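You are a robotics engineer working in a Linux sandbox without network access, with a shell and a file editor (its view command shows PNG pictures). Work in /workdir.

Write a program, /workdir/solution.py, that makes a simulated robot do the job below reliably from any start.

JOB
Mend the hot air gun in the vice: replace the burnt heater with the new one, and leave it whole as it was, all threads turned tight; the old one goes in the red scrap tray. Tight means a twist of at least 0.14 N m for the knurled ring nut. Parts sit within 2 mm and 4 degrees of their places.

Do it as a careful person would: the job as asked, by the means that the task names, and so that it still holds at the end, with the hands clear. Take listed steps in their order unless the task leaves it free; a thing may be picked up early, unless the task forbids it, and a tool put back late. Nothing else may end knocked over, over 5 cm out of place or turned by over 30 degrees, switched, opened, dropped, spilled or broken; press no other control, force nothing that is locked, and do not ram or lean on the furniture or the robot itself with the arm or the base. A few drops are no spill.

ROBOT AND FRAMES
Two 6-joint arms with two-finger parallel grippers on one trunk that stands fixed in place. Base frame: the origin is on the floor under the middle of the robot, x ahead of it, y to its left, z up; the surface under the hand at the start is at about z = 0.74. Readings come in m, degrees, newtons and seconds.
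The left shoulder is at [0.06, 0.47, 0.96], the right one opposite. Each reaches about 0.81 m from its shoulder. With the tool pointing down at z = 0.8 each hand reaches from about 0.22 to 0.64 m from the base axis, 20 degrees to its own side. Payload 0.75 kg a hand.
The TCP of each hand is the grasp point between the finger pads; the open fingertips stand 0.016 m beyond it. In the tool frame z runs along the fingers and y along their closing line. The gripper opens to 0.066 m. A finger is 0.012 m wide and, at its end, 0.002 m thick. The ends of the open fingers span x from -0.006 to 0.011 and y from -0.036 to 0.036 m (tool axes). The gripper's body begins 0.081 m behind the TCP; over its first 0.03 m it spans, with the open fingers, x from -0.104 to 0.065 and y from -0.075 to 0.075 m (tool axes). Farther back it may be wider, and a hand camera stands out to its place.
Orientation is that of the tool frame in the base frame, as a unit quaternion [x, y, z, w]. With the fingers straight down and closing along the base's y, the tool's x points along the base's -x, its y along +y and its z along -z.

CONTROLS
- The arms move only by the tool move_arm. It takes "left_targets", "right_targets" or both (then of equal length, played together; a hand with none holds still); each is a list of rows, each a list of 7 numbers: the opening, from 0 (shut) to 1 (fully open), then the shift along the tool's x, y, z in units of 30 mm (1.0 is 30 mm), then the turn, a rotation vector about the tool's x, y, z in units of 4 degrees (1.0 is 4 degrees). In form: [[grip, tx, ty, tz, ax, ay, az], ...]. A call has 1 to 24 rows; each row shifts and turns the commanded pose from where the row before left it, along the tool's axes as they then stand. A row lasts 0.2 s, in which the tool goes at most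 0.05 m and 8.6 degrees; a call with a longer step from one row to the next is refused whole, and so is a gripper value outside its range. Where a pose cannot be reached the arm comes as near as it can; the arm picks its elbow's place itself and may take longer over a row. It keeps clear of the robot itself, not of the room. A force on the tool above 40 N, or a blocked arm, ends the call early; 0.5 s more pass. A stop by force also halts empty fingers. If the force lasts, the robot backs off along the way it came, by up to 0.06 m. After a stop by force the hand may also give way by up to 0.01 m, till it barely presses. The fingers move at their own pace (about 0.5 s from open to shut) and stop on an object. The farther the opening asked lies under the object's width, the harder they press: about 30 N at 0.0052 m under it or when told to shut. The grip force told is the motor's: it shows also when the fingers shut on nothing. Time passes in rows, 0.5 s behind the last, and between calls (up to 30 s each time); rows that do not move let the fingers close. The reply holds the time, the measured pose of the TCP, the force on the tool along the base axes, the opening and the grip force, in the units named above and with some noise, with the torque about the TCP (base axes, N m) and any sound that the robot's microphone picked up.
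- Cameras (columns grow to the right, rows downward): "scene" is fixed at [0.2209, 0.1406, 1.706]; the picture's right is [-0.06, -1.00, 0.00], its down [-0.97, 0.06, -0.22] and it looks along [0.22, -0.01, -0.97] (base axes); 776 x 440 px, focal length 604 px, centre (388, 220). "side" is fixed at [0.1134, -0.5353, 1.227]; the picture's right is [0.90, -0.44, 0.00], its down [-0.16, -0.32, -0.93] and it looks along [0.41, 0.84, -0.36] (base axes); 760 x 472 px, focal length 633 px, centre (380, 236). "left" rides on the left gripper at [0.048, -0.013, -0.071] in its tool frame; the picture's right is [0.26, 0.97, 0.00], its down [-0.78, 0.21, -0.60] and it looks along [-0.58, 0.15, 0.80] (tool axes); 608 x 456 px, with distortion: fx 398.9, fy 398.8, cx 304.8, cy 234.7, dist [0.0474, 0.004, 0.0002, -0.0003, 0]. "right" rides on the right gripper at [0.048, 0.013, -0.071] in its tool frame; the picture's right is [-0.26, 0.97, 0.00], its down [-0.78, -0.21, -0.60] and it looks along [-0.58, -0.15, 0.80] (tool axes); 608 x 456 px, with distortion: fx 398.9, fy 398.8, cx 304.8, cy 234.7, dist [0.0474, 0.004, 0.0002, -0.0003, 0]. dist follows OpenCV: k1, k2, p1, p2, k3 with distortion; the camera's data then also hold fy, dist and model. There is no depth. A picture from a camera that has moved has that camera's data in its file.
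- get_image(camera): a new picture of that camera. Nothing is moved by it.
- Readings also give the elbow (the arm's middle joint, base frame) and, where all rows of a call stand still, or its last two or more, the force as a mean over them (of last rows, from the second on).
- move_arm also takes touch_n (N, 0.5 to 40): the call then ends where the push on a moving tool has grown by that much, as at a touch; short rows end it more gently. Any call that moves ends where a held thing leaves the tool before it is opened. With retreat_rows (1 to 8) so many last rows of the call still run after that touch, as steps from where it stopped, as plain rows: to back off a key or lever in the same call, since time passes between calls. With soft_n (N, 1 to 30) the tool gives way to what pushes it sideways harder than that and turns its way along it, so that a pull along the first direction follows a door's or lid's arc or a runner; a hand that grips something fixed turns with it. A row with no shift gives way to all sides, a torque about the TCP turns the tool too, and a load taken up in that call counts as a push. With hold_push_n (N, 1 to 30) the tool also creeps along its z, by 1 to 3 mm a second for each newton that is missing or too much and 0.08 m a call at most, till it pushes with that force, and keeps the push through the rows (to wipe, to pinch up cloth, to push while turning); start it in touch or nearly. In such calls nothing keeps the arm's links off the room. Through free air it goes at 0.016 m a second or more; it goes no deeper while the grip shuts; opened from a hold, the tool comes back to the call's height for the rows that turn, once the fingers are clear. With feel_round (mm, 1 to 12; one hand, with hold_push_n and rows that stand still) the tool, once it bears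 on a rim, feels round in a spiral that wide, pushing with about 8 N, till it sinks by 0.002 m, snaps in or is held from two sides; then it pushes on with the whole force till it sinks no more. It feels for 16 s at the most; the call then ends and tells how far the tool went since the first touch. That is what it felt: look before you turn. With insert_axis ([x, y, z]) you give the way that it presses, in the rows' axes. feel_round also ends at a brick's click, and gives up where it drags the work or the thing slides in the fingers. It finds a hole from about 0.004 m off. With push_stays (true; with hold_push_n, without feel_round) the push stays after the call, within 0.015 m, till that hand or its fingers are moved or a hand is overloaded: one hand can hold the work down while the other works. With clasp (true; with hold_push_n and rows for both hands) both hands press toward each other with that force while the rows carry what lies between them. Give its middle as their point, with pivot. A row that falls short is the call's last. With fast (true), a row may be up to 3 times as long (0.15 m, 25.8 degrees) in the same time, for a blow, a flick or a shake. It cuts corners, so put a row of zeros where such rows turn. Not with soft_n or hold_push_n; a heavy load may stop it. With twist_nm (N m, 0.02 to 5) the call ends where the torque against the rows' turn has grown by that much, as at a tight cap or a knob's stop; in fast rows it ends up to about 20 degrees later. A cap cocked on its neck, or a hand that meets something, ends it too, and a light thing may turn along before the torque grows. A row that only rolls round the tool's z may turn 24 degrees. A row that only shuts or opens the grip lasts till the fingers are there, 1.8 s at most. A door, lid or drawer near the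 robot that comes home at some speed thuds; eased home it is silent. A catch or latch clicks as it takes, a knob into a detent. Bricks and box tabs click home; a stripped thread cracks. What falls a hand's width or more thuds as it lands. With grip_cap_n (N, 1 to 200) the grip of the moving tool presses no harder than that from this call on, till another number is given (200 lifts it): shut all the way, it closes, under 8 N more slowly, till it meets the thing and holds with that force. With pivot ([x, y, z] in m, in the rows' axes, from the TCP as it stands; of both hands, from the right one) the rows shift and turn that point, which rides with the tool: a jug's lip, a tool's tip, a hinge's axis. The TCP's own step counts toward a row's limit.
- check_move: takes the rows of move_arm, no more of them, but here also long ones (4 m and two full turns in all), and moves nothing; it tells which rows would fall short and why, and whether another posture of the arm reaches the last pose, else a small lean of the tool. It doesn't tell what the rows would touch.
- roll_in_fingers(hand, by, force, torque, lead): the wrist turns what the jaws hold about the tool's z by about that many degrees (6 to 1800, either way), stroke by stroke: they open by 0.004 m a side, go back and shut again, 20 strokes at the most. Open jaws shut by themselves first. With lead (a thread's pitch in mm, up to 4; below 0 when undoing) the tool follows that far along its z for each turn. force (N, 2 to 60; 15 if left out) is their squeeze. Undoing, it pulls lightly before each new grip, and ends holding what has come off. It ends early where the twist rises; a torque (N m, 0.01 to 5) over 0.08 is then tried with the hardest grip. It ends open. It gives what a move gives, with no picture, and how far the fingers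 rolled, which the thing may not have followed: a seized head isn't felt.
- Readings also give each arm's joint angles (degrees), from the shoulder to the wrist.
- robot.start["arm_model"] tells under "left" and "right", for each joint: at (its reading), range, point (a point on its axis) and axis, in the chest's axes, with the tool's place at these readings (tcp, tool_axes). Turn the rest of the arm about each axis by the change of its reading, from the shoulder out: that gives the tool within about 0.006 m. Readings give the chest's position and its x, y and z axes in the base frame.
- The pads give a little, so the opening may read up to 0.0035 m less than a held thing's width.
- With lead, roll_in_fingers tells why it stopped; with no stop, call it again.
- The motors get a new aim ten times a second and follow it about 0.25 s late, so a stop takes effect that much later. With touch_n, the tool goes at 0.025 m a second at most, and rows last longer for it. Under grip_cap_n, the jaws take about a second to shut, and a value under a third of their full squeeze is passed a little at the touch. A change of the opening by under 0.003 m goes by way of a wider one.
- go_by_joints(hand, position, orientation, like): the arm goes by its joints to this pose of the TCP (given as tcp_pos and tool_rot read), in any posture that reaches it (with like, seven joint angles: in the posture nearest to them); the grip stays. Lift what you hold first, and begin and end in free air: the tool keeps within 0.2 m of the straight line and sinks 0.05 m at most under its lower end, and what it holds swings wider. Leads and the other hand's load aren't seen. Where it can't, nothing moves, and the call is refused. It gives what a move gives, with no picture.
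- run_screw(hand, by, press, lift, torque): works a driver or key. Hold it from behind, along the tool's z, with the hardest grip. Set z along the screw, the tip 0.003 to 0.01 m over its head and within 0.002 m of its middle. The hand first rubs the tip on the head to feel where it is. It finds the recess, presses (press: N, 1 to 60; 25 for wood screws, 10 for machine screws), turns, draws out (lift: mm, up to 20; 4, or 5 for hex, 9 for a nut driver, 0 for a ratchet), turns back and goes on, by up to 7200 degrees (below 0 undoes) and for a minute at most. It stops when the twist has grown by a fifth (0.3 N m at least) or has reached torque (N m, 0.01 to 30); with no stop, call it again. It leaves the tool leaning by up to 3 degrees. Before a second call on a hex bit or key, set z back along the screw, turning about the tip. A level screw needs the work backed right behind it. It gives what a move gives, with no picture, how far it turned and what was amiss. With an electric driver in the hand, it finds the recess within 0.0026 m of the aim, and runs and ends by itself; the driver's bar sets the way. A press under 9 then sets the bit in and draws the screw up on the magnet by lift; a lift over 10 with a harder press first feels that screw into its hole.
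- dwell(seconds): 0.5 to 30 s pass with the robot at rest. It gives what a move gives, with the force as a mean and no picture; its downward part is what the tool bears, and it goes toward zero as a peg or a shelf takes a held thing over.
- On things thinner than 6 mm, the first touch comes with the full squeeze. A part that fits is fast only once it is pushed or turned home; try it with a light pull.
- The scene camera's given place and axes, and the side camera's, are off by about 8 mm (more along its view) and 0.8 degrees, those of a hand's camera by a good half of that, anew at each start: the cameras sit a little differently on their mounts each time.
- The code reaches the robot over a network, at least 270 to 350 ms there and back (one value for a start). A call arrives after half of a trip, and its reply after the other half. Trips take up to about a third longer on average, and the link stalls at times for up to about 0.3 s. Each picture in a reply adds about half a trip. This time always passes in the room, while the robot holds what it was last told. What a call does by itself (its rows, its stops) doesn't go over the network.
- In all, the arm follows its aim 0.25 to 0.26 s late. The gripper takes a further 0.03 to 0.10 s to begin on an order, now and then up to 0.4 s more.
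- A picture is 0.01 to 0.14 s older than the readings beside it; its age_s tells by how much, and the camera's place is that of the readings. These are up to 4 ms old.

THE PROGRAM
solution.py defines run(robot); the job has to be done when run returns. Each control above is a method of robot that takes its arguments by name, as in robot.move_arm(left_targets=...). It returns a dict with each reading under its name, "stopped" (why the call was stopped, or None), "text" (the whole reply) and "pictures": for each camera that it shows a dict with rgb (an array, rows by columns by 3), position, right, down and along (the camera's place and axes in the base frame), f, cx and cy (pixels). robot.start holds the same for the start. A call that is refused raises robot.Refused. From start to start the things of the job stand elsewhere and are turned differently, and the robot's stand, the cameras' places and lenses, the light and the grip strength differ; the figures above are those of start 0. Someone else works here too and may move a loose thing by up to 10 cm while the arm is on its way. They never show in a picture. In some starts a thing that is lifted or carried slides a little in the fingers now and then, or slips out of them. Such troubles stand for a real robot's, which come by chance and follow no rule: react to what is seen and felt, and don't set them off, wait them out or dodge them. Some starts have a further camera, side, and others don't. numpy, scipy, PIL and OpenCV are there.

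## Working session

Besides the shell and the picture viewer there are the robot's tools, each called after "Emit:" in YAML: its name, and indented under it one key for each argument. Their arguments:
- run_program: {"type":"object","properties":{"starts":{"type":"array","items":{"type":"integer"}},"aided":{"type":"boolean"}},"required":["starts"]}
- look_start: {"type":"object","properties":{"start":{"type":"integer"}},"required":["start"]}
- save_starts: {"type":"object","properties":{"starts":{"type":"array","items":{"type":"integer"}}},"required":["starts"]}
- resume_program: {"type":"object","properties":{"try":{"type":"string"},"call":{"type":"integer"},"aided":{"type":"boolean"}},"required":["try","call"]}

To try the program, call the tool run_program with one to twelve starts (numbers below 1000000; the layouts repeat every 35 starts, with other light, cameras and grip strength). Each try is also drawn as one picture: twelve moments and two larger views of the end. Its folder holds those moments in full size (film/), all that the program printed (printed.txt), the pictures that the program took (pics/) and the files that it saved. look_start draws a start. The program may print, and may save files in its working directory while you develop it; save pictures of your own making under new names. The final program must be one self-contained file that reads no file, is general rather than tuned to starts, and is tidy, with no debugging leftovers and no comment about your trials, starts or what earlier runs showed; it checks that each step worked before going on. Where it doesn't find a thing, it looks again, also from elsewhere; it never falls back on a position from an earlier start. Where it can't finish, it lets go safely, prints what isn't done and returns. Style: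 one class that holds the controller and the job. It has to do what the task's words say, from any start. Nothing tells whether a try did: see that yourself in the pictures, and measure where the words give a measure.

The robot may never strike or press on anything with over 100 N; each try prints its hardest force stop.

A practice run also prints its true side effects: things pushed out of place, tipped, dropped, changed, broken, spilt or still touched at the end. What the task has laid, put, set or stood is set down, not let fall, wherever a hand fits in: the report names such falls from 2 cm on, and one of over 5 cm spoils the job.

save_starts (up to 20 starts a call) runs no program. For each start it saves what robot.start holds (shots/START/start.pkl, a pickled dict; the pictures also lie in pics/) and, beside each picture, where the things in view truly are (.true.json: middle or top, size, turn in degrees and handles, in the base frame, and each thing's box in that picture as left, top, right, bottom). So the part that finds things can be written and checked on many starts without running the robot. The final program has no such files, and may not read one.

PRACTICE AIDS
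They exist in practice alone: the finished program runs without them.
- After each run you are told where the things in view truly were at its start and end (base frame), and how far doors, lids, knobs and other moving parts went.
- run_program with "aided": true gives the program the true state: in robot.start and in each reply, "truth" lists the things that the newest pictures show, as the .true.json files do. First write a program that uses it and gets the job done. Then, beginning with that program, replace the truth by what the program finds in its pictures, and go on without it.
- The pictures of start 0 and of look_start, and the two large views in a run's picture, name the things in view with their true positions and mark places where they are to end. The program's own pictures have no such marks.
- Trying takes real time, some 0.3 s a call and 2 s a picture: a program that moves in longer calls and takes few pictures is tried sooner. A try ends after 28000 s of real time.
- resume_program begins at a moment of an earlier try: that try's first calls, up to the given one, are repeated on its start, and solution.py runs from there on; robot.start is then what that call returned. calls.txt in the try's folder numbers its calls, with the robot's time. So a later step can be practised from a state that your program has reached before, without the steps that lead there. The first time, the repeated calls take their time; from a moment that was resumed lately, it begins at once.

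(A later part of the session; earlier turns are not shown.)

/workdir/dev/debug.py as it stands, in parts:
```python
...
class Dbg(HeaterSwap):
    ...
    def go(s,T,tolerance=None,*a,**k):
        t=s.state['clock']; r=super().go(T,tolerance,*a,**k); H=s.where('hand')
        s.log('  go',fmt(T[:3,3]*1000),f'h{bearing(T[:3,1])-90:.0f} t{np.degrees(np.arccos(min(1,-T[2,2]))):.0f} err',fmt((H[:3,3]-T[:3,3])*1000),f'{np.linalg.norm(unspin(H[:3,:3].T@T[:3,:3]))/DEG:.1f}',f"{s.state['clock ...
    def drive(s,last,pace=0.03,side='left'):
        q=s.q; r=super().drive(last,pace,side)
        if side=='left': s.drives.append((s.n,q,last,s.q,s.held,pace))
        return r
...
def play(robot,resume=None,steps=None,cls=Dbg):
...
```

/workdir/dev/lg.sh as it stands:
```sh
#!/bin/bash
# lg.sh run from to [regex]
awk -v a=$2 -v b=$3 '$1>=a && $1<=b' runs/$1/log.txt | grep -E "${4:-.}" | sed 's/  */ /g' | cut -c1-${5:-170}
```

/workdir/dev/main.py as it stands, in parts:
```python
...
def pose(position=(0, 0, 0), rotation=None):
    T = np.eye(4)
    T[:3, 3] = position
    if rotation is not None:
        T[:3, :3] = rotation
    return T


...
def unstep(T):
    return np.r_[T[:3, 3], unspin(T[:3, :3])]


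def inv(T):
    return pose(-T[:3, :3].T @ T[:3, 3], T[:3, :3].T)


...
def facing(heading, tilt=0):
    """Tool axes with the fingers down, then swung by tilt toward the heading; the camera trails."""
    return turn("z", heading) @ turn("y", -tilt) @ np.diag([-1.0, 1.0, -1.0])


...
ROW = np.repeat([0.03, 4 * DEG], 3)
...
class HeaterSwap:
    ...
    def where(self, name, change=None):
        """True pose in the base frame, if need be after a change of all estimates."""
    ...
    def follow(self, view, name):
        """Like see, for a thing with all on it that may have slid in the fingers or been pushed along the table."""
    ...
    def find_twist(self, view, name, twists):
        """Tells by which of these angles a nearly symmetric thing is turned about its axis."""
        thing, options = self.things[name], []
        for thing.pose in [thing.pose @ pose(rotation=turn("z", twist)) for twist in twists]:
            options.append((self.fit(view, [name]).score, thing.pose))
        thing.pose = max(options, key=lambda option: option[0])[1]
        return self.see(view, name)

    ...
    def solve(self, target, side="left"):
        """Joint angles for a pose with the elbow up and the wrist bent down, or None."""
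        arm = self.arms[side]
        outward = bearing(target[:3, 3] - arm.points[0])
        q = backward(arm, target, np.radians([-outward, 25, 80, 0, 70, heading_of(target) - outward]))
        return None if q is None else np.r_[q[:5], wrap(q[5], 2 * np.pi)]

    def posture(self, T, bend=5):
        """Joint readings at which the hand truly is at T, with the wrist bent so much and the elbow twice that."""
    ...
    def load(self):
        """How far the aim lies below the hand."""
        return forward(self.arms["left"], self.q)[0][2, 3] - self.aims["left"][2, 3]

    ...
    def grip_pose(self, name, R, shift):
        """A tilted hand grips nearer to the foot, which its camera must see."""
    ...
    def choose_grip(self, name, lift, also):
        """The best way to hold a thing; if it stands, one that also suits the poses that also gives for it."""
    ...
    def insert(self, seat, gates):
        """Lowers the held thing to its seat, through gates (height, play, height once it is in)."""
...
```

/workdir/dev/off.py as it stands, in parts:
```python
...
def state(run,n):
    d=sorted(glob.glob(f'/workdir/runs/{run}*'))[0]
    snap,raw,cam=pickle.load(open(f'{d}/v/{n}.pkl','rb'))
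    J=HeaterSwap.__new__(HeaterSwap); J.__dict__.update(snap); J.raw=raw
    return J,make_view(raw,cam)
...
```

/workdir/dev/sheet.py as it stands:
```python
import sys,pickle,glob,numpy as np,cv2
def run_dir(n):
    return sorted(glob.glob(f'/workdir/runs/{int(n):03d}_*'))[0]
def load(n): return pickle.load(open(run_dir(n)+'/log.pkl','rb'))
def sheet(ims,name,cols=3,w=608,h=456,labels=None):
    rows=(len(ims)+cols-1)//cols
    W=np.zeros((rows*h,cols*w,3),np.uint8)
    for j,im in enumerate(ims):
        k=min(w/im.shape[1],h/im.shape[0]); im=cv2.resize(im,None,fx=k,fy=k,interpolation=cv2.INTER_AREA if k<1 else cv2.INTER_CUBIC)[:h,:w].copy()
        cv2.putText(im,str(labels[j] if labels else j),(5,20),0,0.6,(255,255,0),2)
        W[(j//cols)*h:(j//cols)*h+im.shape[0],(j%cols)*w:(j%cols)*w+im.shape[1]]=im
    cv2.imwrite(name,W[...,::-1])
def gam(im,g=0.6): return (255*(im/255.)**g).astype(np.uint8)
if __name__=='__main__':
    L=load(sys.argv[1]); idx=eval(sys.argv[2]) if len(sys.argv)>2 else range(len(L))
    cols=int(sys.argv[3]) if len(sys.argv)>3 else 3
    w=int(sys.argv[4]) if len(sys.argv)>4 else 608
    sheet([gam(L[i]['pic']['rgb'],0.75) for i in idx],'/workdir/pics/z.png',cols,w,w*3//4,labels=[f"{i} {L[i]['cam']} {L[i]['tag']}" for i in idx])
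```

Emit:
run_program:
  starts: [1,6,13,20,23,25,30,31]
  aided: true

```text
start 1: the program ran to its end; ended at 174 s after 74 calls; force stops 0; side effects: none; picture: runs/044_start1/film.png
truly, at the start (base frame, m): steel heater tube middle [0.505, 0.155, 0.891], turned -90.0 degrees; new heater middle [0.46, -0.002, 0.782], turned -75.0 degrees; knurled ring nut middle [0.505, 0.155, 0.85], turned -90.0 degrees; scrap top [0.515, 0.325, 0.744], turned -87.0 degrees; earpiece middle [0.423, -0.113, 0.754], turned -95.0 degrees; main camera middle [0.423, -0.175, 0.755], turned -84.0 degrees; wide camera middle [0.483, -0.113, 0.755], turned -98.0 degrees; heater stand middle [0.46, -0.002, 0.753], turned -75.0 degrees; main board middle [0.483, -0.171, 0.754], turned -87.0 degrees; front camera middle [0.423, -0.233, 0.754], turned -86.0 degrees; small parts board middle [0.495, -0.175, 0.746], turned -90.0 degrees; red scrap tray middle [0.515, 0.325, 0.754], turned -87.0 degrees; copper shield can middle [0.483, -0.233, 0.752], turned -94.0 degrees; main board cover middle [0.555, -0.145, 0.752], turned -93.0 degrees; vibration motor middle [0.555, -0.225, 0.754], turned -90.0 degrees
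truly, at the end (base frame, m): steel heater tube middle [0.435, 0.221, 0.783], turned -90.0 degrees; new heater middle [0.46, -0.002, 0.782], turned -75.0 degrees; knurled ring nut middle [0.436, 0.221, 0.747], turned 112.0 degrees; burnt heater middle [0.505, 0.155, 0.871], turned -90.0 degrees; scrap top [0.515, 0.325, 0.744], turned -87.0 degrees; red scrap tray middle [0.515, 0.325, 0.754], turned -87.0 degrees; main camera middle [0.423, -0.175, 0.755], turned -84.0 degrees; copper shield can middle [0.483, -0.233, 0.752], turned -94.0 degrees; empty phone frame middle [0.515, -0.4, 0.754], turned -90.0 degrees; main board middle [0.483, -0.171, 0.754], turned -87.0 degrees; earpiece middle [0.423, -0.113, 0.754], turned -95.0 degrees; small parts board middle [0.495, -0.175, 0.746], turned -90.0 degrees; vibration motor middle [0.555, -0.225, 0.754], turned -90.0 degrees; wide camera middle [0.483, -0.113, 0.755], turned -98.0 degrees
Trouble: the heater tube has slipped.
Done.

start 6: the program ran to its end; ended at 232 s after 99 calls; force stops 0; side effects: none; picture: runs/044_start6/film.png
truly, at the start (base frame, m): steel heater tube middle [0.405, 0.155, 0.891], turned -90.0 degrees; new heater middle [0.382, -0.013, 0.782], turned -71.0 degrees; knurled ring nut middle [0.405, 0.155, 0.85], turned -90.0 degrees; scrap top [0.415, 0.325, 0.744], turned -87.0 degrees; earpiece middle [0.323, -0.113, 0.754], turned -95.0 degrees; heater stand middle [0.382, -0.013, 0.753], turned -71.0 degrees; wide camera middle [0.383, -0.113, 0.755], turned -98.0 degrees; main camera middle [0.323, -0.175, 0.755], turned -84.0 degrees; main board middle [0.383, -0.171, 0.754], turned -87.0 degrees; small parts board middle [0.395, -0.175, 0.746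], turned -90.0 degrees; main board cover middle [0.455, -0.145, 0.752], turned -93.0 degrees; front camera middle [0.323, -0.233, 0.754], turned -86.0 degrees; copper shield can middle [0.383, -0.233, 0.752], turned -94.0 degrees; vibration motor middle [0.455, -0.225, 0.754], turned -90.0 degrees; red scrap tray middle [0.415, 0.325, 0.754], turned -87.0 degrees
truly, at the end (base frame, m): steel heater tube middle [0.275, 0.136, 0.783], turned -104.0 degrees; new heater middle [0.382, -0.013, 0.782], turned -71.0 degrees; knurled ring nut middle [0.275, 0.136, 0.747], turned 86.0 degrees; burnt heater middle [0.401, 0.323, 0.753], turned -14.0 degrees; scrap top [0.415, 0.325, 0.744], turned -87.0 degrees; red scrap tray middle [0.415, 0.325, 0.754], turned -87.0 degrees; front camera middle [0.323, -0.233, 0.754], turned -86.0 degrees; empty phone frame middle [0.415, -0.4, 0.754], turned -90.0 degrees; copper shield can middle [0.383, -0.233, 0.752], turned -94.0 degrees; main camera middle [0.323, -0.175, 0.755], turned -84.0 degrees; main board middle [0.383, -0.171, 0.754], turned -87.0 degrees; vibration motor middle [0.455, -0.225, 0.754], turned -90.0 degrees; small parts board middle [0.395, -0.175, 0.746], turned -90.0 degrees; earpiece middle [0.323, -0.113, 0.754], turned -95.0 degrees; wide camera middle [0.383, -0.113, 0.755], turned -98.0 degrees; main board cover middle [0.455, -0.145, 0.752], turned -93.0 degrees
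Trouble: the burnt heater has slipped.
Done.

start 13: the program ran to its end; ended at 358 s after 134 calls; force stops 0; side effects: hg burnt was dropped, not set down; picture: runs/044_start13/film.png
truly, at the start (base frame, m): steel heater tube middle [0.455, 0.105, 0.891], turned -90.0 degrees; new heater middle [0.448, -0.049, 0.782], turned -85.0 degrees; knurled ring nut middle [0.455, 0.105, 0.85], turned -90.0 degrees; scrap top [0.465, 0.275, 0.744], turned -87.0 degrees; earpiece middle [0.373, -0.163, 0.754], turned -95.0 degrees; heater stand middle [0.448, -0.049, 0.753], turned -85.0 degrees; wide camera middle [0.433, -0.163, 0.755], turned -98.0 degrees; main camera middle [0.373, -0.225, 0.755], turned -84.0 degrees; main board middle [0.433, -0.221, 0.754], turned -87.0 degrees; small parts board middle [0.445, -0.225, 0.746], turned -90.0 degrees; front camera middle [0.373, -0.283, 0.754], turned -86.0 degrees; main board cover middle [0.505, -0.195, 0.752], turned -93.0 degrees; red scrap tray middle [0.465, 0.275, 0.754], turned -87.0 degrees; copper shield can middle [0.433, -0.283, 0.752], turned -94.0 degrees
truly, at the end (base frame, m): steel heater tube middle [0.346, 0.203, 0.783], turned -89.0 degrees; new heater middle [0.448, -0.049, 0.782], turned -85.0 degrees; knurled ring nut middle [0.346, 0.203, 0.747], turned 99.0 degrees; burnt heater middle [0.426, 0.3, 0.753], turned -177.0 degrees; scrap top [0.465, 0.276, 0.744], turned -87.0 degrees; front camera middle [0.373, -0.283, 0.754], turned -86.0 degrees; main camera middle [0.373, -0.225, 0.755], turned -84.0 degrees; red scrap tray middle [0.465, 0.276, 0.754], turned -87.0 degrees; copper shield can middle [0.433, -0.283, 0.752], turned -94.0 degrees;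 main board middle [0.433, -0.221, 0.754], turned -87.0 degrees; earpiece middle [0.373, -0.163, 0.754], turned -95.0 degrees; empty phone frame middle [0.465, -0.45, 0.754], turned -90.0 degrees; small parts board middle [0.445, -0.225, 0.746], turned -90.0 degrees; vibration motor middle [0.505, -0.275, 0.754], turned -90.0 degrees; wide camera middle [0.433, -0.163, 0.755], turned -98.0 degrees; main board cover middle [0.505, -0.195, 0.752], turned -93.0 degrees
Trouble: the burnt heater has slipped.
Done.

start 20: the program ran to its end; ended at 453 s after 183 calls; force stops 0; side effects: none; picture: runs/044_start20/film.png
truly, at the start (base frame, m): steel heater tube middle [0.455, 0.105, 0.891], turned -90.0 degrees; new heater middle [0.395, -0.067, 0.782], turned -79.0 degrees; knurled ring nut middle [0.455, 0.105, 0.85], turned -90.0 degrees; scrap top [0.465, 0.275, 0.744], turned -87.0 degrees; earpiece middle [0.373, -0.163, 0.754], turned -95.0 degrees; heater stand middle [0.395, -0.067, 0.753], turned -79.0 degrees; wide camera middle [0.433, -0.163, 0.755], turned -98.0 degrees; main camera middle [0.373, -0.225, 0.755], turned -84.0 degrees; main board middle [0.433, -0.221, 0.754], turned -87.0 degrees; small parts board middle [0.445, -0.225, 0.746], turned -90.0 degrees; main board cover middle [0.505, -0.195, 0.752], turned -93.0 degrees; front camera middle [0.373, -0.283, 0.754], turned -86.0 degrees; copper shield can middle [0.433, -0.283, 0.752], turned -94.0 degrees; red scrap tray middle [0.465, 0.275, 0.754], turned -87.0 degrees; hot air gun leaflet middle [0.666, 0.123, 0.873], turned -90.0 degrees
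truly, at the end (base frame, m): steel heater tube middle [0.348, 0.185, 0.783], turned -91.0 degrees; new heater middle [0.326, 0.089, 0.749], turned -164.0 degrees; knurled ring nut middle [0.348, 0.185, 0.747], turned 100.0 degrees; burnt heater middle [0.46, 0.282, 0.753], turned -177.0 degrees; scrap top [0.465, 0.275, 0.744], turned -87.0 degrees; front camera middle [0.373, -0.283, 0.754], turned -86.0 degrees; main camera middle [0.373, -0.225, 0.755], turned -84.0 degrees; red scrap tray middle [0.465, 0.275, 0.754], turned -87.0 degrees; copper shield can middle [0.433, -0.283, 0.752], turned -94.0 degrees; main board middle [0.433, -0.221, 0.754], turned -87.0 degrees; earpiece middle [0.373, -0.163, 0.754], turned -95.0 degrees; empty phone frame middle [0.465, -0.45, 0.754], turned -90.0 degrees; small parts board middle [0.445, -0.225, 0.746], turned -90.0 degrees; vibration motor middle [0.505, -0.275, 0.754], turned -90.0 degrees; wide camera middle [0.433, -0.163, 0.755], turned -98.0 degrees; main board cover middle [0.505, -0.195, 0.752], turned -93.0 degrees
Trouble: the new heater has slipped.
Trouble: the arm does not reach that far.
Not done: the new heater is not fitted, the ring nut is not tight.

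start 23: the program ran to its end; ended at 344 s after 154 calls; force stops 0; side effects: none; picture: runs/044_start23/film.png
truly, at the start (base frame, m): steel heater tube middle [0.505, 0.155, 0.891], turned -90.0 degrees; new heater middle [0.45, 0.011, 0.782], turned -69.0 degrees; knurled ring nut middle [0.505, 0.155, 0.85], turned -90.0 degrees; scrap top [0.515, 0.325, 0.744], turned -87.0 degrees; earpiece middle [0.423, -0.113, 0.754], turned -95.0 degrees; heater stand middle [0.45, 0.011, 0.753], turned -69.0 degrees; wide camera middle [0.483, -0.113, 0.755], turned -98.0 degrees; main board middle [0.483, -0.171, 0.754], turned -87.0 degrees; small parts board middle [0.495, -0.175, 0.746], turned -90.0 degrees; main board cover middle [0.555, -0.145, 0.752], turned -93.0 degrees; red scrap tray middle [0.515, 0.325, 0.754], turned -87.0 degrees; vibration motor middle [0.555, -0.225, 0.754], turned -90.0 degrees
truly, at the end (base frame, m): steel heater tube middle [0.377, 0.215, 0.783], turned -93.0 degrees; new heater middle [0.505, 0.155, 0.871], turned -90.0 degrees; knurled ring nut middle [0.377, 0.215, 0.747], turned 104.0 degrees; burnt heater middle [0.506, 0.326, 0.753], turned -177.0 degrees; scrap top [0.515, 0.325, 0.744], turned -87.0 degrees; red scrap tray middle [0.515, 0.325, 0.754], turned -87.0 degrees; front camera middle [0.423, -0.233, 0.754], turned -86.0 degrees; copper shield can middle [0.483, -0.233, 0.752], turned -94.0 degrees; empty phone frame middle [0.515, -0.4, 0.754], turned -90.0 degrees; main board middle [0.483, -0.171, 0.754], turned -87.0 degrees; small parts board middle [0.495, -0.175, 0.746], turned -90.0 degrees; vibration motor middle [0.555, -0.225, 0.754], turned -90.0 degrees; wide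 camera middle [0.483, -0.113, 0.755], turned -98.0 degrees
Trouble: the new heater has slipped.
Done.

start 25: the program ran to its end; ended at 492 s after 215 calls; force stops 0; side effects: none; picture: runs/044_start25/film.png
truly, at the start (base frame, m): steel heater tube middle [0.455, 0.105, 0.891], turned -90.0 degrees; new heater middle [0.432, -0.039, 0.782], turned -100.0 degrees; knurled ring nut middle [0.455, 0.105, 0.85], turned -90.0 degrees; scrap top [0.465, 0.275, 0.744], turned -87.0 degrees; earpiece middle [0.373, -0.163, 0.754], turned -95.0 degrees; heater stand middle [0.432, -0.039, 0.753], turned -100.0 degrees; wide camera middle [0.433, -0.163, 0.755], turned -98.0 degrees; main camera middle [0.373, -0.225, 0.755], turned -84.0 degrees; main board middle [0.433, -0.221, 0.754], turned -87.0 degrees; red scrap tray middle [0.465, 0.275, 0.754], turned -87.0 degrees; small parts board middle [0.445, -0.225, 0.746], turned -90.0 degrees; main board cover middle [0.505, -0.195, 0.752], turned -93.0 degrees; front camera middle [0.373, -0.283, 0.754], turned -86.0 degrees; copper shield can middle [0.433, -0.283, 0.752], turned -94.0 degrees; vibration motor middle [0.505, -0.275, 0.754], turned -90.0 degrees
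truly, at the end (base frame, m): steel heater tube middle [0.454, 0.105, 0.891], turned -87.0 degrees; new heater middle [0.455, 0.105, 0.871], turned -90.0 degrees; knurled ring nut middle [0.455, 0.105, 0.854], turned 101.0 degrees; burnt heater middle [0.457, 0.277, 0.753], turned -176.0 degrees; scrap top [0.465, 0.275, 0.744], turned -87.0 degrees; front camera middle [0.373, -0.283, 0.754], turned -86.0 degrees; main camera middle [0.373, -0.225, 0.755], turned -84.0 degrees; red scrap tray middle [0.465, 0.275, 0.754], turned -87.0 degrees; copper shield can middle [0.433, -0.283, 0.752], turned -94.0 degrees; main board middle [0.433, -0.221, 0.754], turned -87.0 degrees; earpiece middle [0.373, -0.163, 0.754], turned -95.0 degrees; empty phone frame middle [0.465, -0.45, 0.754], turned -90.0 degrees; small parts board middle [0.445, -0.225, 0.746], turned -90.0 degrees; wide camera middle [0.433, -0.163, 0.755], turned -98.0 degrees; vibration motor middle [0.505, -0.275, 0.754], turned -90.0 degrees; main board cover middle [0.505, -0.195, 0.752], turned -93.0 degrees
Trouble: the heater tube has slipped.
Done.

start 30: the program ran to its end; ended at 568 s after 227 calls; force stops 0; side effects: none; picture: runs/044_start30/film.png
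truly, at the start (base frame, m): steel heater tube middle [0.455, 0.105, 0.891], turned -90.0 degrees; new heater middle [0.46, 0.001, 0.782], turned -98.0 degrees; knurled ring nut middle [0.455, 0.105, 0.85], turned -90.0 degrees; scrap top [0.465, 0.275, 0.744], turned -87.0 degrees; earpiece middle [0.373, -0.163, 0.754], turned -95.0 degrees; wide camera middle [0.433, -0.163, 0.755], turned -98.0 degrees; main camera middle [0.373, -0.225, 0.755], turned -84.0 degrees; heater stand middle [0.46, 0.001, 0.753], turned -98.0 degrees; main board middle [0.433, -0.221, 0.754], turned -87.0 degrees; small parts board middle [0.445, -0.225, 0.746], turned -90.0 degrees; main board cover middle [0.505, -0.195, 0.752], turned -93.0 degrees; front camera middle [0.373, -0.283, 0.754], turned -86.0 degrees; copper shield can middle [0.433, -0.283, 0.752], turned -94.0 degrees; vibration motor middle [0.505, -0.275, 0.754], turned -90.0 degrees; red scrap tray middle [0.465, 0.275, 0.754], turned -87.0 degrees; hot air gun leaflet middle [0.709, 0.078, 0.873], turned -86.0 degrees
truly, at the end (base frame, m): steel heater tube middle [0.454, 0.105, 0.891], turned -90.0 degrees; new heater middle [0.455, 0.105, 0.871], turned -90.0 degrees; knurled ring nut middle [0.455, 0.105, 0.854], turned 100.0 degrees; burnt heater middle [0.462, 0.279, 0.753], turned -177.0 degrees; scrap top [0.465, 0.275, 0.744], turned -87.0 degrees; front camera middle [0.373, -0.283, 0.754], turned -86.0 degrees; red scrap tray middle [0.465, 0.275, 0.754], turned -87.0 degrees; main camera middle [0.373, -0.225, 0.755], turned -84.0 degrees; copper shield can middle [0.433, -0.283, 0.752], turned -94.0 degrees; main board middle [0.433, -0.221, 0.754], turned -87.0 degrees; earpiece middle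 [0.373, -0.163, 0.754], turned -95.0 degrees; empty phone frame middle [0.465, -0.45, 0.754], turned -90.0 degrees; small parts board middle [0.445, -0.225, 0.746], turned -90.0 degrees; vibration motor middle [0.505, -0.275, 0.754], turned -90.0 degrees; wide camera middle [0.433, -0.163, 0.755], turned -98.0 degrees; main board cover middle [0.505, -0.195, 0.752], turned -93.0 degrees
Trouble: the scrap tray is not where it was.
Done.

start 31: the program ran to its end; ended at 496 s after 203 calls; force stops 0; side effects: none; picture: runs/044_start31/film.png
truly, at the start (base frame, m): steel heater tube middle [0.455, 0.105, 0.891], turned -90.0 degrees; new heater middle [0.476, -0.017, 0.782], turned -85.0 degrees; knurled ring nut middle [0.455, 0.105, 0.85], turned -90.0 degrees; scrap top [0.465, 0.275, 0.744], turned -87.0 degrees; earpiece middle [0.373, -0.163, 0.754], turned -95.0 degrees; wide camera middle [0.433, -0.163, 0.755], turned -98.0 degrees; main camera middle [0.373, -0.225, 0.755], turned -84.0 degrees; heater stand middle [0.476, -0.017, 0.753], turned -85.0 degrees; main board middle [0.433, -0.221, 0.754], turned -87.0 degrees; front camera middle [0.373, -0.283, 0.754], turned -86.0 degrees; small parts board middle [0.445, -0.225, 0.746], turned -90.0 degrees; main board cover middle [0.505, -0.195, 0.752], turned -93.0 degrees; copper shield can middle [0.433, -0.283, 0.752], turned -94.0 degrees; red scrap tray middle [0.465, 0.275, 0.754], turned -87.0 degrees
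truly, at the end (base frame, m): steel heater tube middle [0.344, 0.187, 0.783], turned -114.0 degrees; new heater middle [0.455, 0.105, 0.871], turned -91.0 degrees; knurled ring nut middle [0.344, 0.187, 0.747], turned 37.0 degrees; burnt heater middle [0.458, 0.276, 0.753], turned -177.0 degrees; scrap top [0.465, 0.275, 0.744], turned -87.0 degrees; front camera middle [0.373, -0.283, 0.754], turned -86.0 degrees; red scrap tray middle [0.465, 0.275, 0.754], turned -87.0 degrees; main camera middle [0.373, -0.225, 0.755], turned -84.0 degrees; copper shield can middle [0.433, -0.283, 0.752], turned -94.0 degrees; main board middle [0.433, -0.221, 0.754], turned -87.0 degrees; earpiece middle [0.373, -0.163, 0.754], turned -95.0 degrees; empty phone frame middle [0.465, -0.45, 0.754], turned -90.0 degrees; small parts board middle [0.445, -0.225, 0.746], turned -90.0 degrees; vibration motor middle [0.505, -0.275, 0.754], turned -90.0 degrees; main board cover middle [0.505, -0.195, 0.752], turned -93.0 degrees
Trouble: the heater tube has slipped.
Trouble: a pose is out of reach.
Trouble: a pose is out of reach.
Trouble: a pose is out of reach.
Not done: the ring nut is not tight.
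```

```bash
cd /workdir; for s in 13 20 31; do echo == $s; n=$(grep INJECT runs/044_start$s/log.txt | head -1 | cut -d' ' -f1); dev/lg.sh 044_start$s $n 400 "search|TROUB|====|grip|!!|INJ" 150 | cut -c1-150 | head -40; done
```

```text
== 13
85 INJECT drop row 19 of 22
86 !! None ['heard: thud']
86 TROUBLE scrap_old the burnt heater has slipped 
88 ===== find_lost t 210.6
91 search old False 
95 search old False 
97 search old False 
99 search old False 
101 search old False 
105 search old False 
107 search old False 
109 search old False 
111 search old False 
114 search old False 
116 search old False 
118 search old False 
120 search old False 
122 search old False 
124 search old False 
126 search old False 
128 search old False 
130 search old False 
132 search old True [434.3 266.2 752.6] old[6.2 -1.0 2.8]y20 t84.5/91
132 ===== fit_new t 346.9
== 20
102 INJECT drop row 2 of 9
103 TROUBLE fit_new the new heater has slipped 
105 ===== find_lost t 253.3
108 search new True [394.9 -83.5 749.9] new[-0.2 3.1 -2.1]y53 t88.3/88
110 ===== fit_new t 262.3
130 grip 0.0162 22.1
139 ===== find_lost t 341.9
142 search new True [301.2 88.4 750.9] new[-1.0 3.8 1.3]y-25 t91.0/91
144 ===== fit_new t 353.5
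155 grip 0.0162 23.6
162 ===== find_lost t 402.9
165 search new True [334.5 60.8 749.1] new[-0.0 3.6 -0.0]y87 t90.2/91
168 ===== fit_new t 416.6
173 !! None ["left hand out of reach, approached as far as the arm can: row 12 (row 12: the arm would meet the robot's body; short by 0.003 m and 6.0 
174 !! None ["left hand out of reach, approached as far as the arm can: row 1 (row 1: the arm would meet the robot's body; short by 0.006 m and 6.0 de
175 !! None ["left hand out of reach, approached as far as the arm can: row 1 (row 1: the arm would meet the robot's body; short by 0.009 m and 6.0 de
176 !! None ["left hand out of reach, approached as far as the arm can: row 1 (row 1: the arm would meet the robot's body; short by 0.013 m and 6.0 de
177 !! None ["left hand out of reach, approached as far as the arm can: row 1 (row 1: the arm would meet the robot's body; short by 0.015 m and 6.0 de
178 !! None ["left hand out of reach, approached as far as the arm can: row 1 (row 1: the arm would meet the robot's body; short by 0.018 m and 6.0 de
179 !! None ["left hand out of reach, approached as far as the arm can: row 1 (row 1: the arm would meet the robot's body; short by 0.021 m and 6.0 de
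179 TROUBLE fit_new the arm does not reach that far 
181 ===== fit_new t 446.2
== 31
145 grip 0.0205 31.6
145 INJECT drop row 10 of 13
146 TROUBLE refit_tube the heater tube has slipped 
148 ===== find_lost t 348.2
151 search tube False 
155 search tube False 
157 search tube False 
159 search tube False 
163 search tube False 
165 search tube False 
167 search tube False 
171 search tube False 
173 search tube False 
177 search tube True [342.9 186.9 740.0] tube[3.1 -3.4 -2.3] t14.1/15
179 ===== refit_tube t 429.8
188 grip 0.0205 30.7
190 TROUBLE refit_tube a pose is out of reach 
191 ===== refit_tube t 460.4
192 TROUBLE refit_tube a pose is out of reach 
193 ===== refit_tube t 466.5
194 TROUBLE refit_tube a pose is out of reach 
195 ===== refit_tube t 472.6
```

```bash
cd /workdir; cat dev/show.py | head -20; python3 dev/show.py 044_start13 "91,95,97,99,101,105,107,109,120,122,130,132"; dev/lg.sh 044_start31 177 192 . 190
```

```text
import sys,glob,cv2; sys.path.insert(0,'/workdir/dev')
from sheet import sheet
d=sorted(glob.glob(f'/workdir/runs/{sys.argv[1]}*'))[0]; have=sorted(int(f.split('/')[-1][:-4]) for f in glob.glob(d+'/v/*.jpg'))
idx=[]
for a in sys.argv[2].split(','):
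    lo,hi=(a.split('-')*2)[:2]; idx+=[i for i in have if int(lo)<=i<=int(hi)]
cols=int(sys.argv[3]) if len(sys.argv)>3 else 3; w=int(sys.argv[4]) if len(sys.argv)>4 else 500
sheet([cv2.imread(f'{d}/v/{i}.jpg')[...,::-1] for i in idx],'/workdir/pics/z.png',cols,w,w*3//4,labels=idx)
177 fol OK 0.67 n35 s0 vice:0.74 D[-0.2 0.2 -0.4 1.0 -0.4 -3.8] new[3.4 -0.9 -0.4]y1 t0.2/0 
177 search tube True [342.9 186.9 740.0] tube[3.1 -3.4 -2.3] t14.1/15
178 go [276.8 213.4 886.7] h-45 t0 err [0.1 -0.9 0.5] 0.5 7s F [2.9 -2.9 1.7]
179 fol OK 0.57/0.59 n139 s3 tube:0.68 nut:0.49 D[-0.2 0.5 -0.4 0.7 -0.9 -4.1] tube[4.7 -1.7 -2.4] t14.7/15 nut[4.8 -2.0 -1.3] t18.1/0 
179 ===== refit_tube t 429.8
180 go [278.3 214.5 886.7] h-45 t0 err [0.6 0.9 -0.1] 0.1 3s F [-1.3 1.6 -0.7]
181 fol OK 0.59/0.59 n138 s1 tube:0.68 nut:0.52 D[-0.1 0.5 -0.5 0.7 -0.8 -4.0] tube[4.7 -1.7 -2.4] t14.8/15 nut[4.8 -2.1 -1.5] t17.5/0 
183 go [336.3 193.5 837.4] h-45 t0 err [0.0 -1.1 0.4] 0.4 3s F [-1.9 1.0 -0.3]
184 fol OK 0.65/0.65 n193 s2 tube:0.71 nut:0.56 D[0.1 0.5 -0.5 0.5 -1.1 -3.5] tube[4.7 -1.7 -2.4] t15.0/15 nut[4.7 -2.2 -1.4] t17.9/0 
185 go [336.3 193.4 787.4] h-45 t0 err [-0.9 1.7 0.4] 0.7 4s F [-5.1 4.7 0.1]
186 fol OK 0.61/0.62 n309 s3 tube:0.75 nut:0.43 D[0.1 0.6 -0.6 0.5 -1.2 -3.3] tube[4.7 -2.4 -2.4] t15.1/15 nut[4.7 -2.9 -2.4] t16.7/0 
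187 nudge [-0.5 1.0 0.6] -> [0.2 0.8 0.7] aimz -1.2 F [-4.2 4.2 2.0] 
187 go [336.3 192.8 787.4] h-45 t0 err [0.2 0.8 0.7] 0.5 4s F [-4.2 4.2 2.0]
188 grip 0.0205 30.7
189 go [337.0 193.4 818.0] h-45 t0 err [-0.1 -0.4 -0.9] 0.3 4s F [2.1 -1.9 0.0]
190 fol OK 0.67/0.68/0.68/0.68/0.67/0.67/0.66 n255 s2 tube:0.72 nut:0.58 D[0.1 0.6 -0.6 0.5 -1.2 -3.3] tube[4.3 -2.2 -2.5] t14.9/15 nut[4.8 -3.1 -2.3] t15.2/15 H[10.4 0.4 -48.1]
190 TROUBLE refit_tube a pose is out of reach 
191 go [337.0 193.0 887.2] h-45 t1 err [-0.2 0.1 -0.7] 0.3 9s F [0.5 -0.8 0.9]
191 ===== refit_tube t 460.4
192 fol OK 0.70/0.71 n255 s2 tube:0.72 nut:0.66 D[0.1 0.6 -0.6 0.5 -1.2 -3.3] tube[4.2 -3.6 -2.0] t14.9/15 nut[5.4 -3.5 -2.0] t15.5/15 H[10.5 0.5 -48.1]
192 TROUBLE refit_tube a pose is out of reach 
```

View /workdir/pics/z.png

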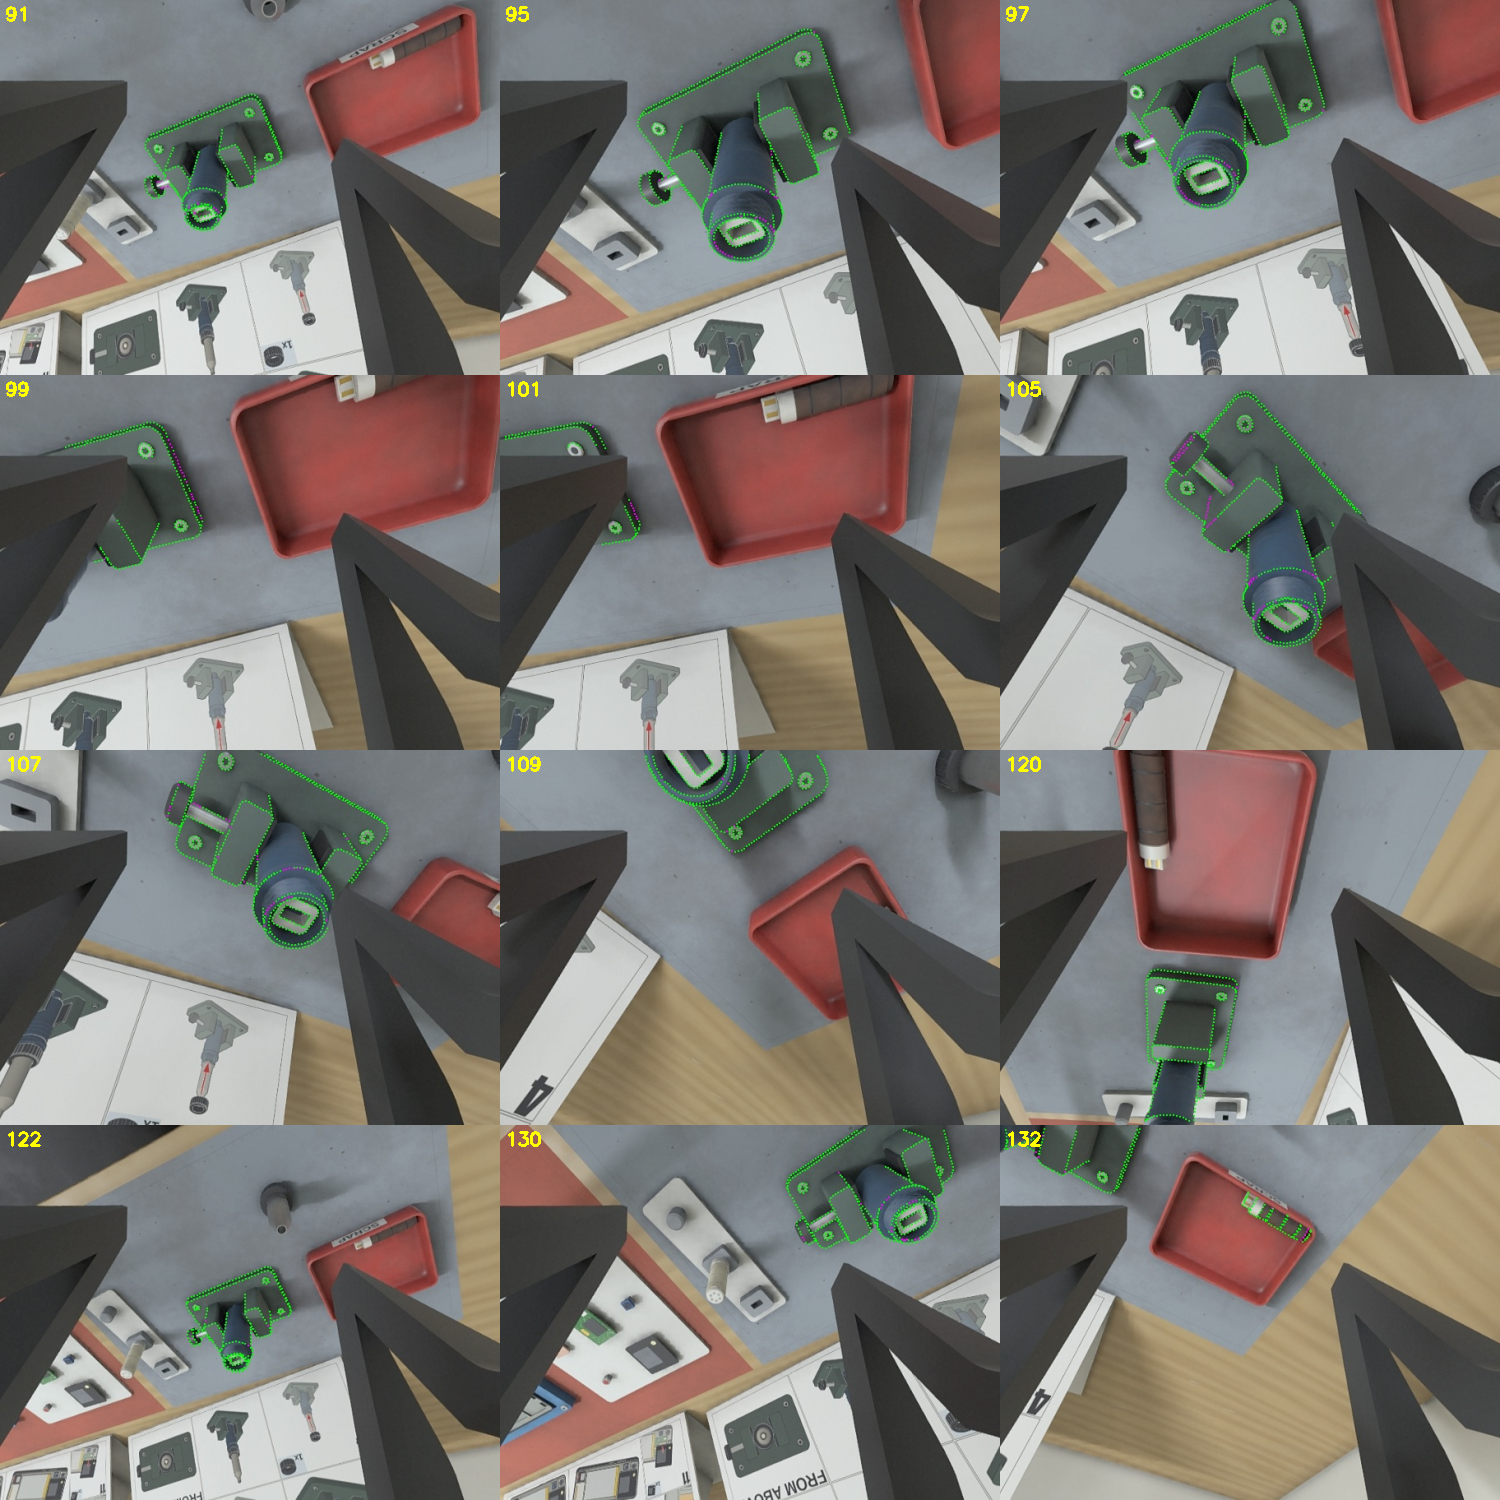

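```bash
cd /workdir; for d in runs/0*; do if [ -f $d/log.txt ] && ! grep -q INJECT $d/log.txt && grep -qE "slip|left the tool" $d/log.txt; then echo "== $d"; grep -nE "slip|left the tool|thud" $d/log.txt | sed 's/  */ /g' | cut -c1-170 | head -3; fi; done
```

```text
== runs/021_start0
305:288 !! stopped in row 6 (left hand): the held thing left the tool; the commanded pose is now the measured one ['stopped in row 6 (left hand): the held thing left the 
== runs/025_start23
125:131 !! stopped in row 9 (left hand): the held thing left the tool; the commanded pose is now the measured one []
126:131 TROUBLE refit_tube stopped in row 9 (left hand): the held thing left the tool; the commanded pose is now the measured one
== runs/025_start26
42:57 TROUBLE park_tube the heater tube has slipped out
== runs/026_start17
39:56 !! stopped in row 21 (left hand): the held thing left the tool; the commanded pose is now the measured one []
40:56 TROUBLE park_tube stopped in row 21 (left hand): the held thing left the tool; the commanded pose is now the measured one
56:71 TROUBLE park_tube the heater tube has slipped
```

```bash
cd /workdir; dev/lg.sh 044_start20 108 174 "go|fol|see|grip|====|!!" 210 | sed -E 's/D\[[^]]*\](\[[^]]*\])?//; s/ err .*//' | cut -c1-200 | awk '!/vice:/' | head -70; python3 dev/show.py 044_start31 "151,179,184" 3 500; cp pics/z.png pics/z1.png;  python3 dev/show.py 044_start20 "110,112,120,128,132,144,153,157,168" 3 440
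```

```text
109 go [332.3 -27.4 945.2] h-73 t0
110 fol OK 0.72/0.72 n118 s0 new:0.75  new[0.4 2.4 -3.2]y55 t87.6/88 
110 see OK 0.72 n117 s0 new:0.75  new[0.2 2.3 -3.4]y-0 t87.5/88 
110 ===== fit_new t 262.3
111 go [333.4 -27.6 943.9] h-73 t0
112 fol OK 0.72/0.73 n116 s0 new:0.75  new[0.3 2.3 -3.3]y-0 t87.5/88 
112 see OK 0.73 n119 s0 new:0.76  new[0.3 2.2 -3.3]y-1 t87.6/88 
114 go [397.3 -89.5 802.3] h-73 t34
115 fol OK 0.71/0.72 n259 s1 new:0.72  new[0.3 2.1 -3.3]y-1 t87.7/88 
121 go [401.9 -104.8 779.2] h-73 t34
122 go [405.5 -116.7 761.0] h-73 t34
123 fol OK 0.70/0.71 n363 s2 new:0.71  new[0.0 2.8 -3.4]y-1 t87.7/88 
129 go [405.3 -115.9 761.0] h-73 t34
130 grip 0.0162 22.1
131 go [405.3 -115.9 787.8] h-73 t34
132 fol OK 0.58/0.59/0.59/0.58/0.58/0.57/0.59 n306 s0 new:0.59  new[1.0 2.3 -3.7]y-62 t87.8/88 H[-33.1 0.2 11.4]
133 go [406.0 -115.5 807.5] h-73 t34
134 go [331.6 86.3 807.5] h-15 t32
135 go [331.6 86.3 787.5] h-15 t32
136 fol OK 0.59/0.61/0.61/0.60/0.58/0.60/0.60 n304 s1 new:0.59  new[-3.5 1.0 -4.1]y-73 t89.8/89 H[-33.1 0.2 11.3]
137 go [331.6 86.3 755.5] h-15 t32
139 go [332.1 84.7 825.3] h-15 t32
139 ===== find_lost t 341.9
141 go [235.6 145.0 965.9] h-55 t0
143 go [302.6 73.4 807.8] h-15 t0
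144 fol OK 0.75/0.75 n243 s0 new:0.77  new[-0.1 3.3 -0.4]y71 t90.7/91 
144 see OK 0.78 n240 s0 new:0.79  new[-0.1 3.3 -0.4]y87 t90.8/91 
144 ===== fit_new t 353.5
145 go [303.5 72.9 806.1] h-15 t0
146 fol OK 0.76/0.76 n243 s1 new:0.77  new[-0.1 3.4 -0.4]y87 t90.8/91 
146 see OK 0.76 n243 s1 new:0.78  new[-0.1 3.4 -0.4]y88 t90.8/91 
149 go [338.5 78.1 807.5] h-195 t1
150 fol OK 0.75/0.75 n308 s1 new:0.76  new[-0.1 3.4 -0.4]y88 t90.8/91 
151 go [338.1 78.2 779.5] h-195 t1
152 go [337.9 78.3 757.5] h-195 t1
153 fol OK 0.76/0.76 n454 s0 new:0.77  new[-0.0 3.3 -0.4]y88 t90.9/91 
154 go [337.9 78.3 757.5] h-195 t1
155 grip 0.0162 23.6
156 go [337.5 78.2 786.9] h-195 t1
157 fol OK 0.76/0.76 n324 s1 new:0.77  new[0.2 2.9 -0.7]y88 t91.1/91 H[37.3 0.3 -7.9]
158 go [322.0 98.3 787.8] h-75 t0
159 fol OK 0.75/0.75 n324 s0 new:0.76  new[-0.8 3.4 -0.1]y90 t89.7/90 H[37.3 0.2 -7.9]
160 go [322.1 98.3 755.8] h-75 t0
162 go [323.5 96.2 826.8] h-75 t0
162 ===== find_lost t 402.9
164 go [235.7 145.0 965.9] h-55 t0
167 go [346.8 69.6 806.5] h-255 t0
168 fol OK 0.74/0.73 n242 s0 new:0.75  new[0.2 3.5 -0.4]y88 t90.2/91 
168 see OK 0.75 n242 s0 new:0.76  new[0.2 3.6 -0.4]y89 t90.2/91 
168 ===== fit_new t 416.6
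169 go [347.0 69.5 806.1] h-255 t0
170 fol OK 0.76/0.76 n241 s0 new:0.78  new[0.2 3.6 -0.4]y89 t90.2/91 
170 see OK 0.76 n242 s0 new:0.77  new[0.2 3.6 -0.4]y89 t90.2/91 
173 !! None ["left hand out of reach, approached as far as the arm can: row 12 (row 12: the arm would meet the robot's body; short by 0.003 m and 6.0 degrees)"]
174 !! None ["left hand out of reach, approached as far as the arm can: row 1 (row 1: the arm would meet the robot's body; short by 0.006 m and 6.0 degrees)"]
```

View /workdir/pics/z1.png

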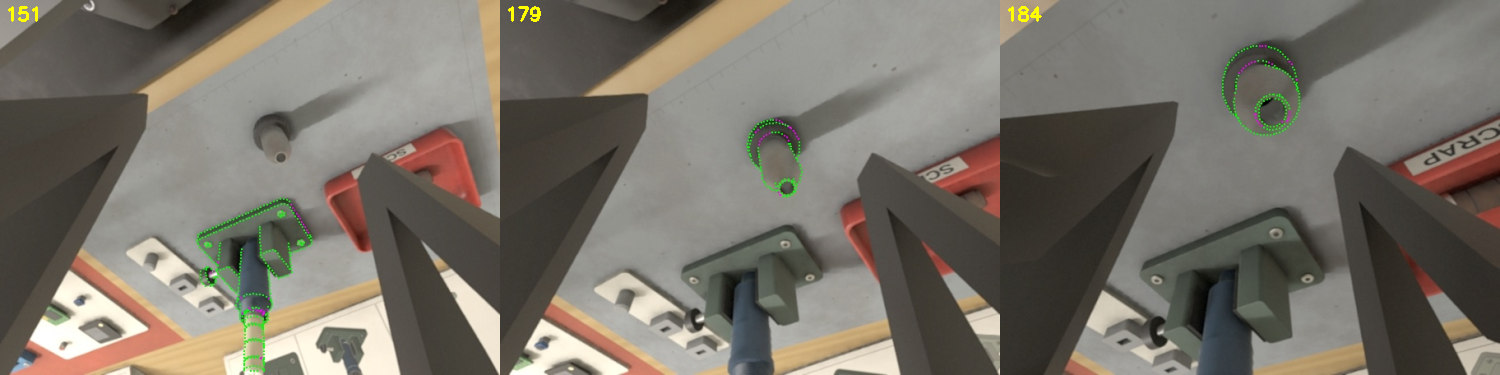

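```bash
cd /workdir; cat > /tmp/t.py <<'E'
import sys; sys.path.insert(0,'/workdir/dev')
from off import *
np.set_printoptions(precision=3)
moves,drives,arm=pickle.load(open('runs/044_start20/moves.pkl','rb'))
for n,name,aims,r in moves:
    if 171<=n<=176: print(n,r['left_tcp_pos'],r['left_joint angles'],r['left_elbow'],Rotation.from_quat(r['left_tool_rot']).as_matrix()[:,[0,2]].T.ravel())
J,v=state('044_start20',170); J.follow(v,'new'); J.find_twist(v,'new',range(0,180,15))
print(J.where('new')); J.state['left_finger_gap']=.028
R,sh=J.choose_grip('new',.03,lambda T:[]); T=J.grip_pose('new',R,sh); print(T,np.degrees(J.posture(T)),np.degrees(arm.limits)); print(arm.points)
E
python3 /tmp/t.py; grep -n "GRIPPER" -A5 src/30_models.py; sed -n '/^def facing/,/^def [a-z]*(/p' src/10_math.py
```

```text
171 [0.3453, 0.0652, 0.809] [54.0, 38.4, 0.0, 81.5, 2.3, 59.5, 158.4] [0.1969, 0.2821, 1.158] [ 0.268 -0.963  0.021 -0.021 -0.027 -0.999]
172 [0.3021, 0.1264, 0.8076] [67.9, 26.5, 0.0, 110.5, -41.7, 45.4, 78.3] [0.131, 0.2971, 1.202] [-0.834  0.367 -0.412  0.474  0.095 -0.876]
173 [0.2859, 0.1516, 0.8123] [71.3, 20.8, 0.0, 124.5, -62.7, 39.0, 42.5] [0.1121, 0.3162, 1.2189] [-0.125  0.986 -0.111  0.595 -0.015 -0.803]
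174 [0.2859, 0.1517, 0.8123] [71.3, 20.8, 0.0, 124.5, -62.8, 38.9, 42.5] [0.112, 0.3171, 1.219] [-0.123  0.986 -0.112  0.597 -0.016 -0.802]
175 [0.2858, 0.1518, 0.8123] [71.3, 20.7, 0.0, 124.6, -62.8, 38.9, 42.5] [0.112, 0.3171, 1.219] [-0.123  0.986 -0.112  0.597 -0.016 -0.802]
176 [0.2857, 0.1519, 0.8124] [71.3, 20.7, 0.0, 124.6, -62.8, 38.9, 42.5] [0.1117, 0.317, 1.22] [-0.123  0.986 -0.112  0.597 -0.016 -0.802]
[[-0.545  0.798 -0.258  0.335]
 [-0.143  0.215  0.966  0.061]
 [ 0.826  0.563 -0.003  0.749]
 [ 0.     0.     0.     1.   ]]
[[ 0.101 -0.908  0.408  0.318]
 [-0.917 -0.243 -0.315  0.105]
 [ 0.385 -0.342 -0.857  0.76 ]
 [ 0.     0.     0.     1.   ]] [  59.207   29.525  119.921  -84.293   11.333 -117.034] [[-175.  175.]
 [-104.   70.]
 [   2.  178.]
 [-175.  175.]
 [-105.  126.]
 [-175.  175.]]
[[0.06  0.47  0.912]
 [0.06  0.47  0.96 ]
 [0.091 0.446 1.263]
 [0.247 0.326 1.301]
 [0.324 0.266 1.32 ]
 [0.323 0.266 1.216]]
104:GRIPPER = MM * np.array([((-45, -45, -220), (42, 45, -140)), ((-110, -45, -140), (42, 45, -111)),
105-                         ((-104, -75, -111), (65, 75, -81)), ((32, -30, -90), (64, 4, -55))])
def facing(heading, tilt=0):
    """Tool axes with the fingers down, then swung by tilt toward the heading; the camera trails."""
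    return turn("z", heading) @ turn("y", -tilt) @ np.diag([-1.0, 1.0, -1.0])


# ---------------------------------------------------------------- arm geometry

def make_arm(start, side):
    model, used = start["arm_model"][side], [0, 1, 3, 4, 5, 6]
    chest = pose(start["chest position"], np.array(start["chest axes"]).T)
    tool = pose(model["tcp"], Rotation.from_matrix(np.array(model["tool_axes"]).T).as_matrix())
    return Record(side=side, used=used, zero=np.radians(model["at"])[used], limits=np.radians(model["range"])[used],
                  axes=unit(np.array(model["axis"])[used] @ chest[:3, :3].T),
                  points=apply(chest, np.array(model["point"])[used]), tool=chest @ tool)


def forward(arm, q):
```

```bash
cd /workdir; cat > solution.py <<'E'
import sys; sys.path.insert(0,'/workdir/dev')
from debug import *
def run(robot):
    def probe(J):
        J.drive(J.solve(pose((0.27, -0.35, 1.05), facing(0)), "right"), side="right")
        def short(T,via):
            a=J.aims['left']; rows=[[1.0,*(unstep(inv(x)@y)/ROW).tolist()] for x,y in ((a,via),(via,T))]
            t=robot.check_move(left_targets=rows)['text']; return 'body' in t,t
        for y,tilt in ((.15,0),(.3,0),(0.0,0),(.15,45)):
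            J.go(pose((.34,y,.9),facing(0,tilt))); out=[]
            for z in (.72,.76,.79,.82,.85,.88):
                lo,hi=.08,.4
                for _ in range(6):
                    m=(lo+hi)/2
                    b,t=short(pose((m,y,z),facing(0,tilt)),pose((.4,y,z),facing(0,tilt)))
                    lo,hi=(m,hi) if b else (lo,m)
                out.append((z,round(hi,3)))
            print(y,tilt,out)
        print(t[:300])
    play(robot,steps=[probe])
E
```

```text
(no output)
```

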